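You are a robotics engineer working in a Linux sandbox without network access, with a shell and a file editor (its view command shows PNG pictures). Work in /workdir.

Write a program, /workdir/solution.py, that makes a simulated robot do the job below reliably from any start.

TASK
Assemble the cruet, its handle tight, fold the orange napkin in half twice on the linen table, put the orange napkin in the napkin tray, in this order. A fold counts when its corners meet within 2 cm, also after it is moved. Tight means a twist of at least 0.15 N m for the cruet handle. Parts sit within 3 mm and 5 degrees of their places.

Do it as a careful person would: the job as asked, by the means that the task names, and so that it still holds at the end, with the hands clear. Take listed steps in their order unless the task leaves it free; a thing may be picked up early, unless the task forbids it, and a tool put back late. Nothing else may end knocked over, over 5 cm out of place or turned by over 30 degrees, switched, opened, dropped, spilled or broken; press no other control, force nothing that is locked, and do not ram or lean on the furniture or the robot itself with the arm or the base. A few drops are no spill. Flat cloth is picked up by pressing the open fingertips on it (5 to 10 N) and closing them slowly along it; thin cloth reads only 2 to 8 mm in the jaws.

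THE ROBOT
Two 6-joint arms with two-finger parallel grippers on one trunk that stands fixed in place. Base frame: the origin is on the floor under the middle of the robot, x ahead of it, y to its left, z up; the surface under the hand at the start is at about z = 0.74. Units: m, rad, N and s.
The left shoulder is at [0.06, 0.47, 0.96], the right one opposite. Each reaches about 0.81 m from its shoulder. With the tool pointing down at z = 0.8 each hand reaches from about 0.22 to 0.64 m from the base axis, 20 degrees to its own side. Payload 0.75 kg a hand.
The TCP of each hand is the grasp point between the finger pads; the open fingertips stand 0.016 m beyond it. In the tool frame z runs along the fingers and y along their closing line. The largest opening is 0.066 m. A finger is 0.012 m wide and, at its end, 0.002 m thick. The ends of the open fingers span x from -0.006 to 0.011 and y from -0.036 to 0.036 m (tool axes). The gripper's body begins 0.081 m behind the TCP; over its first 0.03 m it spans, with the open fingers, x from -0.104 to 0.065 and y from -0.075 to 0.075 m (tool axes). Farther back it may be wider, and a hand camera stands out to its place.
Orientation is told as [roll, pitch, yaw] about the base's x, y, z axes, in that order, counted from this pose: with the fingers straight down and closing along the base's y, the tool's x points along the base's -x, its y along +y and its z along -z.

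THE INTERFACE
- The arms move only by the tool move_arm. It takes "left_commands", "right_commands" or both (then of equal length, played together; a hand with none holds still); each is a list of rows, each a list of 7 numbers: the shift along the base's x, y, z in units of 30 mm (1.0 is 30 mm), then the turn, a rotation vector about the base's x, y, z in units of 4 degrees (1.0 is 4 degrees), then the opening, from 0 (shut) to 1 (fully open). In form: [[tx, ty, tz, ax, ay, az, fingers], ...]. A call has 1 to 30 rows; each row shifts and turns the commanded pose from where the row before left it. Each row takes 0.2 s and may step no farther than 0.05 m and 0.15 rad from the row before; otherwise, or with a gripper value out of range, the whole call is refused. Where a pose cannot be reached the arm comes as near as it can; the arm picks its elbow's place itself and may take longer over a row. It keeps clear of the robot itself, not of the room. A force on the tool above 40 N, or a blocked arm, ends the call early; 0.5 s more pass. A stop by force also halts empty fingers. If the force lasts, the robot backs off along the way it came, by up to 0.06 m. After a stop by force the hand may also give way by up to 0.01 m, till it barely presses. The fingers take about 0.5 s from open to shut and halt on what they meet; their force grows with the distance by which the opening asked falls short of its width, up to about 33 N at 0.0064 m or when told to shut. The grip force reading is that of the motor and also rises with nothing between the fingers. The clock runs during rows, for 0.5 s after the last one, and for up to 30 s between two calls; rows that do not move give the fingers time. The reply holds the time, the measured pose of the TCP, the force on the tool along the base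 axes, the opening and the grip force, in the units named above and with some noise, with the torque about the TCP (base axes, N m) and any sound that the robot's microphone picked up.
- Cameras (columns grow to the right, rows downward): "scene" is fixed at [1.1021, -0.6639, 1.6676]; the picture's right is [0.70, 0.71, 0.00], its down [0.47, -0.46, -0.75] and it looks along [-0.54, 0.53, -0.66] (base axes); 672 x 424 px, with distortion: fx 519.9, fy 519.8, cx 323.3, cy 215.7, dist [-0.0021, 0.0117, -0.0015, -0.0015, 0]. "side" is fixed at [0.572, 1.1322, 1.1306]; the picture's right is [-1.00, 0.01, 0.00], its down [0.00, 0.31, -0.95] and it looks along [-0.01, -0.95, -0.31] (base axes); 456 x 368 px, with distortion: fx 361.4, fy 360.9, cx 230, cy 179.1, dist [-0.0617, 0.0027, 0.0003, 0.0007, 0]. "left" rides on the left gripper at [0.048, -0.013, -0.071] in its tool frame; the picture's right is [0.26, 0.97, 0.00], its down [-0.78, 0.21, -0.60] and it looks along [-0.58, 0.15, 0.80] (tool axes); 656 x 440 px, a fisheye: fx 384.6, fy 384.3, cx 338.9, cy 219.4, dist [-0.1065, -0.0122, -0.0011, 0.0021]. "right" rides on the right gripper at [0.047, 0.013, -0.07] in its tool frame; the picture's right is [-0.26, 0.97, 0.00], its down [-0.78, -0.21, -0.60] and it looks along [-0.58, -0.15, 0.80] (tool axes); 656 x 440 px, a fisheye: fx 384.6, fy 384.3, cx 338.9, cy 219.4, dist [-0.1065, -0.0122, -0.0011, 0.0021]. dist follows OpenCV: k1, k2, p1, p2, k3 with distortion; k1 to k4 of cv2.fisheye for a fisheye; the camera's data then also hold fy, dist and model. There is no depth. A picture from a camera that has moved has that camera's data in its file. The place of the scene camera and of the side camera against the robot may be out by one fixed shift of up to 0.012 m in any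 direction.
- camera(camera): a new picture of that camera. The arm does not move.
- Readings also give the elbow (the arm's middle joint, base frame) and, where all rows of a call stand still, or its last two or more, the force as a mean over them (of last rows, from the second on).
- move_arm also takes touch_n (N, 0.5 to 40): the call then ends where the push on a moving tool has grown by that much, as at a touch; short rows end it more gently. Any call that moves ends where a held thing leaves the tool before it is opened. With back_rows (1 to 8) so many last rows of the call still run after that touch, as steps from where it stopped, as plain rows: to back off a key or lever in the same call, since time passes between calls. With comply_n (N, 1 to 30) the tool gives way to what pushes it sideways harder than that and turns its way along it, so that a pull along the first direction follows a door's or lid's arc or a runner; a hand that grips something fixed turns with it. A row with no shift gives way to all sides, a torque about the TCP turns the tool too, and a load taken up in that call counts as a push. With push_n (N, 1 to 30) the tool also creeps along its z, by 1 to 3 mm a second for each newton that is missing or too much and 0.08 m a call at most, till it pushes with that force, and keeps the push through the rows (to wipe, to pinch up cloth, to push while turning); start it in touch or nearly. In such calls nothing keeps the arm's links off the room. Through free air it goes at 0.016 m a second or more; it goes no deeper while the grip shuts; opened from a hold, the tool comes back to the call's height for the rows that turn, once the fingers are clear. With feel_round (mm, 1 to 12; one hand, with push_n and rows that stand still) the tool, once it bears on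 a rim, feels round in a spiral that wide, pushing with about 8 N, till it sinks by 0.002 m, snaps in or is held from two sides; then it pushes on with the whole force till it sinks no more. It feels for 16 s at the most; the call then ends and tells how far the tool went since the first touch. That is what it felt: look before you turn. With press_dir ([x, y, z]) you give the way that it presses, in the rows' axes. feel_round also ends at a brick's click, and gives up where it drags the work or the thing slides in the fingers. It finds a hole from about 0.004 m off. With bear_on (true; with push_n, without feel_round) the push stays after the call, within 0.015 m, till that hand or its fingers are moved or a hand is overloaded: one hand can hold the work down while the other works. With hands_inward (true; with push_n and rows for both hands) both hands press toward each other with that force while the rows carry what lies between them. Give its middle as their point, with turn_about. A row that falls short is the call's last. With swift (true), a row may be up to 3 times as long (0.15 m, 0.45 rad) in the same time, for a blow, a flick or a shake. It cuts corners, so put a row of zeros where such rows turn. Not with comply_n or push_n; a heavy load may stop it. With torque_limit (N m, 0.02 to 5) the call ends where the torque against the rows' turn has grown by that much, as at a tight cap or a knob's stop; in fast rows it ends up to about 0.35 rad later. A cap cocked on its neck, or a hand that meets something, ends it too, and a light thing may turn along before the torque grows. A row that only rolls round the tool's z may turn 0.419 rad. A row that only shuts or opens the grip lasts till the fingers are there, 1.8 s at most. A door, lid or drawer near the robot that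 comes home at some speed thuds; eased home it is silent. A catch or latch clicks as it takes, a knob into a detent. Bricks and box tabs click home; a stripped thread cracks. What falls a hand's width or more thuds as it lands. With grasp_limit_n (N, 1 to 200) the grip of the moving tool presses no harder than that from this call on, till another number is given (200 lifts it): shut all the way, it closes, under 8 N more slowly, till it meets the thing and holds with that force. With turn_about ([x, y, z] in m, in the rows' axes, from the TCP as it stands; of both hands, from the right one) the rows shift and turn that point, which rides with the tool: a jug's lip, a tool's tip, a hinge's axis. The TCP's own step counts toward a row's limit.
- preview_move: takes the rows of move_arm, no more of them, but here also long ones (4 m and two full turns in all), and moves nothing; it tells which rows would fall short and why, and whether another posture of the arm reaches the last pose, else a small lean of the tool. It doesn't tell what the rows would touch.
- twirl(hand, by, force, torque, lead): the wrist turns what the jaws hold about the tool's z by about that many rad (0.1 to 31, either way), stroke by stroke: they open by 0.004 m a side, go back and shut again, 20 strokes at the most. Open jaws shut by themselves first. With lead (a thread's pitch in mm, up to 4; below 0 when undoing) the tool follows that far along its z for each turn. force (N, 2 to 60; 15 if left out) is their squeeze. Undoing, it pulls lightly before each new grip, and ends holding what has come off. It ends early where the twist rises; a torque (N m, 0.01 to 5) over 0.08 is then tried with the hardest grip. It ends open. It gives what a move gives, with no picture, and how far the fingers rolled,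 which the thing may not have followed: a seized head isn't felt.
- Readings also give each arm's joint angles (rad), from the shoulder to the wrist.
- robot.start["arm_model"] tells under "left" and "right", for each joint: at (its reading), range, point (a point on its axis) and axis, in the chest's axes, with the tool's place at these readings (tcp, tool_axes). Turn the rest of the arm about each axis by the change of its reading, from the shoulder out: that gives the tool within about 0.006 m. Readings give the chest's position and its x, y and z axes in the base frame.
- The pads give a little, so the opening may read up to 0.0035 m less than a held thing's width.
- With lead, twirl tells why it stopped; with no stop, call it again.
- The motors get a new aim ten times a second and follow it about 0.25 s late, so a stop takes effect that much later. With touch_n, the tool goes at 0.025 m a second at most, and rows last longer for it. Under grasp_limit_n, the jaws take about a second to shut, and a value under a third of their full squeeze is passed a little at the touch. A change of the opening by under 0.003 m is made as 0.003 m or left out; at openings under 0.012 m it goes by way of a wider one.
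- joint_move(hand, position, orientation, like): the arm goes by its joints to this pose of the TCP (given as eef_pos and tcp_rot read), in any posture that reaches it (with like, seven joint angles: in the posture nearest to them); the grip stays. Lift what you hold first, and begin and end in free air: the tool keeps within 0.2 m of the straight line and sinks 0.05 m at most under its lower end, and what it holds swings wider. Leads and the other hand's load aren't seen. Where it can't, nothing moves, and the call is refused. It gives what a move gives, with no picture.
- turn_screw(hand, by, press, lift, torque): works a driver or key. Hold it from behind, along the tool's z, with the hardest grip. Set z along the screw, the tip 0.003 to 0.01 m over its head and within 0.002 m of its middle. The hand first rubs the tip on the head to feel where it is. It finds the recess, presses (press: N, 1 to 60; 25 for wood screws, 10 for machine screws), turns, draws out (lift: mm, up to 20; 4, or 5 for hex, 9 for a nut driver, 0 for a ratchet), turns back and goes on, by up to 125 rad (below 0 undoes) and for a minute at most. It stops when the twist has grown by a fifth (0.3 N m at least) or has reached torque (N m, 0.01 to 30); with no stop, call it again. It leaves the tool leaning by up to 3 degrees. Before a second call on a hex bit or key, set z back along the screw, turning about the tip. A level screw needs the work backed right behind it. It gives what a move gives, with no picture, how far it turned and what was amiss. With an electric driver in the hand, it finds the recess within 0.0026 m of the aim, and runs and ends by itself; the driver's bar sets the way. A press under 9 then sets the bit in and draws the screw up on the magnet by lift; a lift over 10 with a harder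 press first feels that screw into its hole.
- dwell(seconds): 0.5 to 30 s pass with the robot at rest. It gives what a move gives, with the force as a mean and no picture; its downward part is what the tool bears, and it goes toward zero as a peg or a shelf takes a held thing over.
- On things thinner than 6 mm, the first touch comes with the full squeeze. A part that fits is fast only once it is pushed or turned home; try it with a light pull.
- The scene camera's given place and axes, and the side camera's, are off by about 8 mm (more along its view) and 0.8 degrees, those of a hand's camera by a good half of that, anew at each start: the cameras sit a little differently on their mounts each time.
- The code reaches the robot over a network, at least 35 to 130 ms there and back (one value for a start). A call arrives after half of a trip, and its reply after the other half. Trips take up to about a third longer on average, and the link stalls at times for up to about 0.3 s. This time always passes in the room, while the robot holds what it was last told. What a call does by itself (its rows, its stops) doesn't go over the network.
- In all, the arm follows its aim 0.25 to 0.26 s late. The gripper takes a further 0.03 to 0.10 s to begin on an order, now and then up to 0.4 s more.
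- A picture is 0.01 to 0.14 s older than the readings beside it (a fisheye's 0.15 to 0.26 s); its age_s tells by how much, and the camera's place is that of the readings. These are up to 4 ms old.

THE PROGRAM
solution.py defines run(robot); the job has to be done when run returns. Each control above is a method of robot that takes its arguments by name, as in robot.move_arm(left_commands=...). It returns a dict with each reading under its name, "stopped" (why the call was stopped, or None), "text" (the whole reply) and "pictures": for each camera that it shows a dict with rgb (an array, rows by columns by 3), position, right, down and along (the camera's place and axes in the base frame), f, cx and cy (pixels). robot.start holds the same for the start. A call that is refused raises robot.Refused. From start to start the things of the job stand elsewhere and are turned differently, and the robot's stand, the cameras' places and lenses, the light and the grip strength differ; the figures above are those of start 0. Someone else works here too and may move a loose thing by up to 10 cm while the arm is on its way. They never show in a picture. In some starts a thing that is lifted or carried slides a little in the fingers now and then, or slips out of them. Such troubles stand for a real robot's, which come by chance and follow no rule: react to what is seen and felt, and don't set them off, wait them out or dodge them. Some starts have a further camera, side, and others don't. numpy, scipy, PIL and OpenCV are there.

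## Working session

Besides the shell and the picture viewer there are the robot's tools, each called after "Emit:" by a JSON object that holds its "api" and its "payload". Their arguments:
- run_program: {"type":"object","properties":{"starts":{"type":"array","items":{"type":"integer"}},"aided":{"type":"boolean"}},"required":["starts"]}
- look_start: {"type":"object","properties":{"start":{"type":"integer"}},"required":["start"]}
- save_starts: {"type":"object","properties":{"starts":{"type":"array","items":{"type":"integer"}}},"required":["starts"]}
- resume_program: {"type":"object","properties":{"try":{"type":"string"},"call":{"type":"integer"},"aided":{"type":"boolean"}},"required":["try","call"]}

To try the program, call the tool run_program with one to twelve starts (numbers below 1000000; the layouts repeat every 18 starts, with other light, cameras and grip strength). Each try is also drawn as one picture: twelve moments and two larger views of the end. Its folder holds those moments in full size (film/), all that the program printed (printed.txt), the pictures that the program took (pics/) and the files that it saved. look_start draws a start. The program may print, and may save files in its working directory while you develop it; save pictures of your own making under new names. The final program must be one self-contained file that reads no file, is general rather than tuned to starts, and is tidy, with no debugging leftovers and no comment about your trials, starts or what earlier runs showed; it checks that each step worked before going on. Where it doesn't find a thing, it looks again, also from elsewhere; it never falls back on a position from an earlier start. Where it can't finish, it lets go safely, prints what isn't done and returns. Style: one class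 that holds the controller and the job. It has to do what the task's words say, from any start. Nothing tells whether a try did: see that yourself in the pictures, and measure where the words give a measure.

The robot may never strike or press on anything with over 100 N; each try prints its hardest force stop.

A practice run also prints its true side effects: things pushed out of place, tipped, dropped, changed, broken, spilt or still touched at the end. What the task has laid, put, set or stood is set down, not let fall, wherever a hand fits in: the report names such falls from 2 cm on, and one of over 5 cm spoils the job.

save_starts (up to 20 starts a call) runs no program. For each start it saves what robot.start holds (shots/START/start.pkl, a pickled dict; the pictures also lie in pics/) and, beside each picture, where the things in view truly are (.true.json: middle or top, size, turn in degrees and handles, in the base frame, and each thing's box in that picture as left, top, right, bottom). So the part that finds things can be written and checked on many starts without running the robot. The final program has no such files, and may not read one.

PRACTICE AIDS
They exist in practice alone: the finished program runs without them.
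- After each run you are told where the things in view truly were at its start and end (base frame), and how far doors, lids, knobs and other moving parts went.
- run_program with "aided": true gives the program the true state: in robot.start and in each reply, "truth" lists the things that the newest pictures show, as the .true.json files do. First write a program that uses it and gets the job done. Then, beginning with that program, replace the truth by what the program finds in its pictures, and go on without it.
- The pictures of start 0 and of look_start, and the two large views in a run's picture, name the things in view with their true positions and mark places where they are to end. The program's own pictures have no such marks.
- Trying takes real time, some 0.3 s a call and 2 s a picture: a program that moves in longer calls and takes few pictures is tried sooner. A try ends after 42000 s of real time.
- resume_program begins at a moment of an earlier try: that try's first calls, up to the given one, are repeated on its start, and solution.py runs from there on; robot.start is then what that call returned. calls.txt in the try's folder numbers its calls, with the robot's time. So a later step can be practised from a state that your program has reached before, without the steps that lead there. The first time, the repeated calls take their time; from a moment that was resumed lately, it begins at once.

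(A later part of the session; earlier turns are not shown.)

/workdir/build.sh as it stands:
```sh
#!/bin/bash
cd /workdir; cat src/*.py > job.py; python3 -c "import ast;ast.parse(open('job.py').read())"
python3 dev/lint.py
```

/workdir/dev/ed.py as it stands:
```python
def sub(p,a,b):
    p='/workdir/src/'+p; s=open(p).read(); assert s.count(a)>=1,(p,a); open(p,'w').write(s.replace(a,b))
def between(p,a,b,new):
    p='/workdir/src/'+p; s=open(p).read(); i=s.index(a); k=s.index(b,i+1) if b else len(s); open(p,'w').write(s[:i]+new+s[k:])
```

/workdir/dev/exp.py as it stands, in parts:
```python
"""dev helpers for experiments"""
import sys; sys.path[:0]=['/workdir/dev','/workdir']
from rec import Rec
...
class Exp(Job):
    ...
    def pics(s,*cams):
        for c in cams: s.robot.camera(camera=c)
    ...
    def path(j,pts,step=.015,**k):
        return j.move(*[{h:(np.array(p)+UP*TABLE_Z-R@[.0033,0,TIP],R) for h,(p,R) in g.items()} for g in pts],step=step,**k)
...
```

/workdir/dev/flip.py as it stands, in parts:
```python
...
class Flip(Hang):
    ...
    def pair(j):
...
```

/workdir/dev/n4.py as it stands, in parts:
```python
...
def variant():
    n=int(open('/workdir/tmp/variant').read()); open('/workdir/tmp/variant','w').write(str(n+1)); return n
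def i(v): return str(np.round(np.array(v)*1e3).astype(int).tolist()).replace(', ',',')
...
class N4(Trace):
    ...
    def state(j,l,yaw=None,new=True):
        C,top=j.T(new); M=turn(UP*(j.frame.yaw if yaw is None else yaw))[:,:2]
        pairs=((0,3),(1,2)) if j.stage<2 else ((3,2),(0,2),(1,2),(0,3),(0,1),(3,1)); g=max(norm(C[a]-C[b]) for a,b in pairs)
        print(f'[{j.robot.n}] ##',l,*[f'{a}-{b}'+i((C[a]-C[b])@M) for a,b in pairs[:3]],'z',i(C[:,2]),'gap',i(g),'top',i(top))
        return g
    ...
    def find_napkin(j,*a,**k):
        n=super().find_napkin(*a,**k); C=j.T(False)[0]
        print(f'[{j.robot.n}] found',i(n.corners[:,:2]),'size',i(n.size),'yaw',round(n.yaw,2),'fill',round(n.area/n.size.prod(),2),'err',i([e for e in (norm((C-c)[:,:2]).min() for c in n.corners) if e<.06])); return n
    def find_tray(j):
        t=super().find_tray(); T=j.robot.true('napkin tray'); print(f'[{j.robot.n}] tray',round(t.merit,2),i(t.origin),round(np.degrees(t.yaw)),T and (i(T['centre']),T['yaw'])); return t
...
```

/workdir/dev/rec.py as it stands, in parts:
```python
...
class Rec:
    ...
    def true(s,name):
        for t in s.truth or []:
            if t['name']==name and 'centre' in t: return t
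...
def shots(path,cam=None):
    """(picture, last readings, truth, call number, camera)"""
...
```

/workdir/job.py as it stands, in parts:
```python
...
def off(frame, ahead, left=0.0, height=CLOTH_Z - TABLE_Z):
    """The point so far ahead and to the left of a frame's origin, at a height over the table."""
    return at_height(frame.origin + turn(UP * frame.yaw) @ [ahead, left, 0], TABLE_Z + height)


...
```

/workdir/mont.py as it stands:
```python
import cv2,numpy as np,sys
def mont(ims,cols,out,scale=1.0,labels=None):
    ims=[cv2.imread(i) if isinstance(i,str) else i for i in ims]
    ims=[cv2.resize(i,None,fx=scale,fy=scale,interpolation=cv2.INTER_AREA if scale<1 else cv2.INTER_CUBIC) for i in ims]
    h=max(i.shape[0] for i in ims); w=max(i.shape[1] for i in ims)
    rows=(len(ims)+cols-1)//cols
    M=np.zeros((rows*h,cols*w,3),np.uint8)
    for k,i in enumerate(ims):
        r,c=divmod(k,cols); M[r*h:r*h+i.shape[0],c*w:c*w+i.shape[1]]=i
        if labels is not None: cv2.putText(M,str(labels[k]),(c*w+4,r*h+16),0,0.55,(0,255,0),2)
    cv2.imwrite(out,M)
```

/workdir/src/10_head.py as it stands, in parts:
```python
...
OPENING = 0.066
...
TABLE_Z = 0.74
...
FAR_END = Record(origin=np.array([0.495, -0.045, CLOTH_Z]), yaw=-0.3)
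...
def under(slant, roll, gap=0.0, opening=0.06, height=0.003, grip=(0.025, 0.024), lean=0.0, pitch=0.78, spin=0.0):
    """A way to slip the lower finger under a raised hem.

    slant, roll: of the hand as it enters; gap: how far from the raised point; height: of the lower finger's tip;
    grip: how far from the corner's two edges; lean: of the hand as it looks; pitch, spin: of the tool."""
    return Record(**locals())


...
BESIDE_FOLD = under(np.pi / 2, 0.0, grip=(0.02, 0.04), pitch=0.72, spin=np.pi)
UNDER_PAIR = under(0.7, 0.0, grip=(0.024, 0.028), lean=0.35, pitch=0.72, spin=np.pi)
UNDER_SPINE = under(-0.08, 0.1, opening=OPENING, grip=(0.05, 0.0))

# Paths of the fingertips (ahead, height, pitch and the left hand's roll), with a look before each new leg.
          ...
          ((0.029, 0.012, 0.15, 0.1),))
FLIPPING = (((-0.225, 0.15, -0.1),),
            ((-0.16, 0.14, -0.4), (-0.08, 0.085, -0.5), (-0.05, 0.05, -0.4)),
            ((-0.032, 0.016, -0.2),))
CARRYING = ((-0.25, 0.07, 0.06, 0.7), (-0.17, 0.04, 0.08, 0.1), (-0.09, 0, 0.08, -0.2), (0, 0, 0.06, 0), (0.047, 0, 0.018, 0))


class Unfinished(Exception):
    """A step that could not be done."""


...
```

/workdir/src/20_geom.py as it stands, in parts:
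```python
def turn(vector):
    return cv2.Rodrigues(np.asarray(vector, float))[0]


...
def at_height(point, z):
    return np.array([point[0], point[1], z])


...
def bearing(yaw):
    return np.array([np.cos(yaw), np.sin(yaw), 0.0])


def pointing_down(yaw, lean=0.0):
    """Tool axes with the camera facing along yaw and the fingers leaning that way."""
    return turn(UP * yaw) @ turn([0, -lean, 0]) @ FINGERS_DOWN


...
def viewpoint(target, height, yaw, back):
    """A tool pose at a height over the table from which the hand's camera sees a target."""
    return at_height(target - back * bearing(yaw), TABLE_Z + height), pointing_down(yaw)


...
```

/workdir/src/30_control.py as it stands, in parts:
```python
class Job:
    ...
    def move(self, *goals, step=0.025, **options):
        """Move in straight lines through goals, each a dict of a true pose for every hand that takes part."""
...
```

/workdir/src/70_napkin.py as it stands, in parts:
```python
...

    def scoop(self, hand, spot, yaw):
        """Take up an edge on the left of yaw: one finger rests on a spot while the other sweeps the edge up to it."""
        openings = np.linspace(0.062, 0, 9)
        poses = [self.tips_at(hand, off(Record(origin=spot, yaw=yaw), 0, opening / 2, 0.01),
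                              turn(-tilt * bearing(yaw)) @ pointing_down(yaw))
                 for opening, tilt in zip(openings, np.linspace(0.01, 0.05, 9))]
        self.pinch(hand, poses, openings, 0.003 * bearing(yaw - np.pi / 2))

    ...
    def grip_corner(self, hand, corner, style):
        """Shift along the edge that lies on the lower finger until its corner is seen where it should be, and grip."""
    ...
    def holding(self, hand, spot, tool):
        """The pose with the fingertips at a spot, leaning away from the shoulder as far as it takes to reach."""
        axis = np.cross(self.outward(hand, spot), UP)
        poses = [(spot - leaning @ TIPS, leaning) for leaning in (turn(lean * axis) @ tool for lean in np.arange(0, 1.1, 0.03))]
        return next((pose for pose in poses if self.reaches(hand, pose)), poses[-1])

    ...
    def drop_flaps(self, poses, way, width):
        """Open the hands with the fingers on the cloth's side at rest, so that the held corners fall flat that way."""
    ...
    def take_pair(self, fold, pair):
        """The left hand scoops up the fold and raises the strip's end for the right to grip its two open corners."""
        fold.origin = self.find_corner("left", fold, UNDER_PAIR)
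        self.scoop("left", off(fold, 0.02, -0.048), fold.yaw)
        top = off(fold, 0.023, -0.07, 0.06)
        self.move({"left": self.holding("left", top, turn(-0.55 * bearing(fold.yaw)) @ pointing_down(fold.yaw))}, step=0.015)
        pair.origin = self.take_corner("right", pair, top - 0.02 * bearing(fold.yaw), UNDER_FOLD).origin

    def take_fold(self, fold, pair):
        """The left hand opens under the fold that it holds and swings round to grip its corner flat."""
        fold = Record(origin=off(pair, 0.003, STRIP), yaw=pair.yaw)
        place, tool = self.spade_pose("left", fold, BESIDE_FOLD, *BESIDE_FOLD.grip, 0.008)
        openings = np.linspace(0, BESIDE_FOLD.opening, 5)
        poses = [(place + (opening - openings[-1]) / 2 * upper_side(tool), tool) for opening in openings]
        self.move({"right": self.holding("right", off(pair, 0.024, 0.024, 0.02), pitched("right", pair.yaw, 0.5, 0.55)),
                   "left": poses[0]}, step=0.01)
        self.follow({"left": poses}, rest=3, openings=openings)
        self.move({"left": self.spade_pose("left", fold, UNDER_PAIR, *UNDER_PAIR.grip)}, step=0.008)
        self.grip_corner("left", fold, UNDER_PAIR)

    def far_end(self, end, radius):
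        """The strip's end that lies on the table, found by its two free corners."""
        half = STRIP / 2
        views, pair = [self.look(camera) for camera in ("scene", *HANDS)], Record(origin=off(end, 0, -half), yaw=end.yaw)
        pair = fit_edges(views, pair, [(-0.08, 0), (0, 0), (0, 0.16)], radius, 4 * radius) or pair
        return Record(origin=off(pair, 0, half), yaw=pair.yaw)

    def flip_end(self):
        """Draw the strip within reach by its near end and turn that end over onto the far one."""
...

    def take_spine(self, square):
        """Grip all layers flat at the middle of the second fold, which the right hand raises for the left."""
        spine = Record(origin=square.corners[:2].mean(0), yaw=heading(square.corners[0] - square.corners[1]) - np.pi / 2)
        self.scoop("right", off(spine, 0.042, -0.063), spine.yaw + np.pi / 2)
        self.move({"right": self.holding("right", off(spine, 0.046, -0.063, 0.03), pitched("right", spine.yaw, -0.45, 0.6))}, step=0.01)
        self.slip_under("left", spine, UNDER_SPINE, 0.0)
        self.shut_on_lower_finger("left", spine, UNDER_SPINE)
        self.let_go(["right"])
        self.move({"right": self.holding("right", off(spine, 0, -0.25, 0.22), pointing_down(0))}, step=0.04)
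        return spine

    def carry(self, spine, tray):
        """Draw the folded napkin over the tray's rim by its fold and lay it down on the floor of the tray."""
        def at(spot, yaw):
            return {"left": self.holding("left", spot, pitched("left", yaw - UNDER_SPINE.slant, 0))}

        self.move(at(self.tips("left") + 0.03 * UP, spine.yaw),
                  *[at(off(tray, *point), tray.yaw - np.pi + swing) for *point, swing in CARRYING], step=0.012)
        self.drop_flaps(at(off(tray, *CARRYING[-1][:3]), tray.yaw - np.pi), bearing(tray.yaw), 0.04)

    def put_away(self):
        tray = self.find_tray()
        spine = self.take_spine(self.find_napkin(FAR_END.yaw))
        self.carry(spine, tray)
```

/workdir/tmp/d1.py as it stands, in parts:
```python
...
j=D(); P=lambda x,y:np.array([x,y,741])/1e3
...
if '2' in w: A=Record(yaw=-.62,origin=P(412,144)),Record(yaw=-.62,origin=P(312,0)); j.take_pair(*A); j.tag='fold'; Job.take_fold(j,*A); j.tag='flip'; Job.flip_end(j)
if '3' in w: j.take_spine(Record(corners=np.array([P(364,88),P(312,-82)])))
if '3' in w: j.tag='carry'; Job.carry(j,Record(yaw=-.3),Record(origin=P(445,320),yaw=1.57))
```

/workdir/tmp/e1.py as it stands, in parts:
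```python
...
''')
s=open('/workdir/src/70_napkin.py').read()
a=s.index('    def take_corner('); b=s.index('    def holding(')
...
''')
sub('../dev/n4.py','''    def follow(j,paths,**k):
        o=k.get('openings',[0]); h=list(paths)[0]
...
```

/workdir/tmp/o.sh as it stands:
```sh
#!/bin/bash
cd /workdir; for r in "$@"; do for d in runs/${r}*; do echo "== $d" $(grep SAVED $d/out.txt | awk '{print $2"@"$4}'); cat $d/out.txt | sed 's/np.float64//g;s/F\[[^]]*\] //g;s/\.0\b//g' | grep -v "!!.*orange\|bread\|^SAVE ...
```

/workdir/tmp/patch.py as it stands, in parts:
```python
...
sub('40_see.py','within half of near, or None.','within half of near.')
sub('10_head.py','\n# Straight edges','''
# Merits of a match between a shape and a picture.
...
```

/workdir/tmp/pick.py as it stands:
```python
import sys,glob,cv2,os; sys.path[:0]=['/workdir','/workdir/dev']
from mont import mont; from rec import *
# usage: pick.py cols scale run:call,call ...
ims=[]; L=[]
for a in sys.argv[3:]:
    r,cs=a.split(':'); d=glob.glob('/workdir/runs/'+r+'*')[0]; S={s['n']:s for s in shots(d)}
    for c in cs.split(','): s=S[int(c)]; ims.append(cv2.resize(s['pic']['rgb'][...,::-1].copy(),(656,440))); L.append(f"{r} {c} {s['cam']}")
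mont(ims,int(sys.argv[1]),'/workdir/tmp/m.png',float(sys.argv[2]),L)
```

```bash
cd /workdir && tmp/o.sh 112 113
```

```text
== runs/112_start0 pair@114 held2@127 fold2@142 held3@167
[97] found [[418,134],[326,-8],[588,-212],[716,-76]] size [375,197] yaw -0.67 fill 0.88 err [1,22]
[99] fit 1.08 moved [4,3] 100 true
[105] hold w[24,397] l 
[109] fit 1.06 moved [-11,-5] -25 true 0[8,1] 3[7,3]
[112] margin 29 moved 0 tip [23,24,3] 0[17,-5,25] 3[17,-5,23]
[113] hold w[24,19] r 0[20,0,-32] 3[20,1,-30]
[125] margin 14 moved -109 tip [25,-28,4]
[126] hold w[32,19] l 
[128] hold w[30,19] l  r 0[20,-7,-32] 3[17,-1,-33]
[133] fit 1.31 moved [-21,36] -70 true 1[-3,2] 2[1,1]
[137] fit 1.04 moved [-6,-1] -66 true 1[-1,2] 2[3,2]
[139] drop w[32,19] r 0[19,-9,-32] 3[16,-4,-35] at[-30,60,18] l  at[-33,120,19]
[142] ## fold2 span 0.066 3-2[13,31] 0-2[14,32] 1-2[-4,1] z [2,2,1,3] gap 36 top 49
[145] tray 0.7 [439,321,770] 91 ('[445,320,755]', -90)
[149] found [[378,142],[322,-10],[458,-80],[526,78]] size [198,181] yaw -0.42 fill 0.86 err [2]
[157] hold w[403,21] r 
[161] margin 14 moved -104 tip [50,0,4]
[162] hold w[37,21] l 
[167] ## held3 3-2[16,34] 0-2[16,34] 1-2[-4,1] z [1,2,1,2] gap 39 top 46
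[170] drop w[29,602] l  at[-204,399,19]
[175] ## tray 3-2[57,42] 0-2[55,47] 1-2[-2,0] z [6,7,6,7] gap 74 top 38
[0.445, 0.32, 0.755] [[-53,-110,-23],[98,-71,-23],[63,93,-16],[-102,79,-24]]
== runs/113_start9 pair@125 held2@138 fold2@153 held3@178
[110] found [[400,148],[304,2],[590,-200],[692,-58]] size [369,183] yaw -0.63 fill 0.97 err [4,6]
[112] fit 1.09 moved [-1,1] 50 true
[116] hold w[81,398] l 
[120] fit 1.08 moved [-9,-5] -25 true 0[1,-1] 3[1,0]
[123] margin 29 moved 0 tip [23,23,3] 0[13,-6,24] 3[13,-7,21]
[124] hold w[81,20] r 0[19,4,-34] 3[20,6,-32]
[136] margin 24 moved -114 tip [24,-28,3]
[137] hold w[25,20] l 
[139] hold w[24,20] l  r 0[17,5,-33] 3[17,6,-32]
[144] fit 1.08 moved [1,41] 14 true 1[-4,2] 2[-3,0]
[148] fit 1.02 moved [-3,-1] -18 true 1[-5,2] 2[-3,0]
[150] drop w[27,20] r 0[18,-1,-31] 3[18,0,-32] at[-34,41,18] l  at[-36,128,15]
[153] ## fold2 span 0.092 3-2[0,9] 0-2[3,10] 1-2[-3,1] z [5,2,1,5] gap 12 top 43
[156] tray 0.87 [447,311,770] 91 ('[445,320,755]', -90)
[160] found [[380,132],[314,-32],[478,-84],[532,82]] size [209,183] yaw -0.32 fill 0.86 err [1]
[168] hold w[400,48] r 
[172] margin 24 moved -76 tip [49,0,1]
[173] hold w[32,17] l 
[178] ## held3 3-2[10,6] 0-2[7,8] 1-2[-1,1] z [2,2,1,3] gap 12 top 41
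[181] drop w[34,596] l  at[-167,411,17]
[186] ## tray 3-2[31,8] 0-2[34,15] 1-2[-1,0] z [20,7,6,11] gap 40 top 29
[0.445, 0.32, 0.755] [[-74,-99,-19],[94,-93,-16],[75,100,-25],[-96,78,-24]]
```

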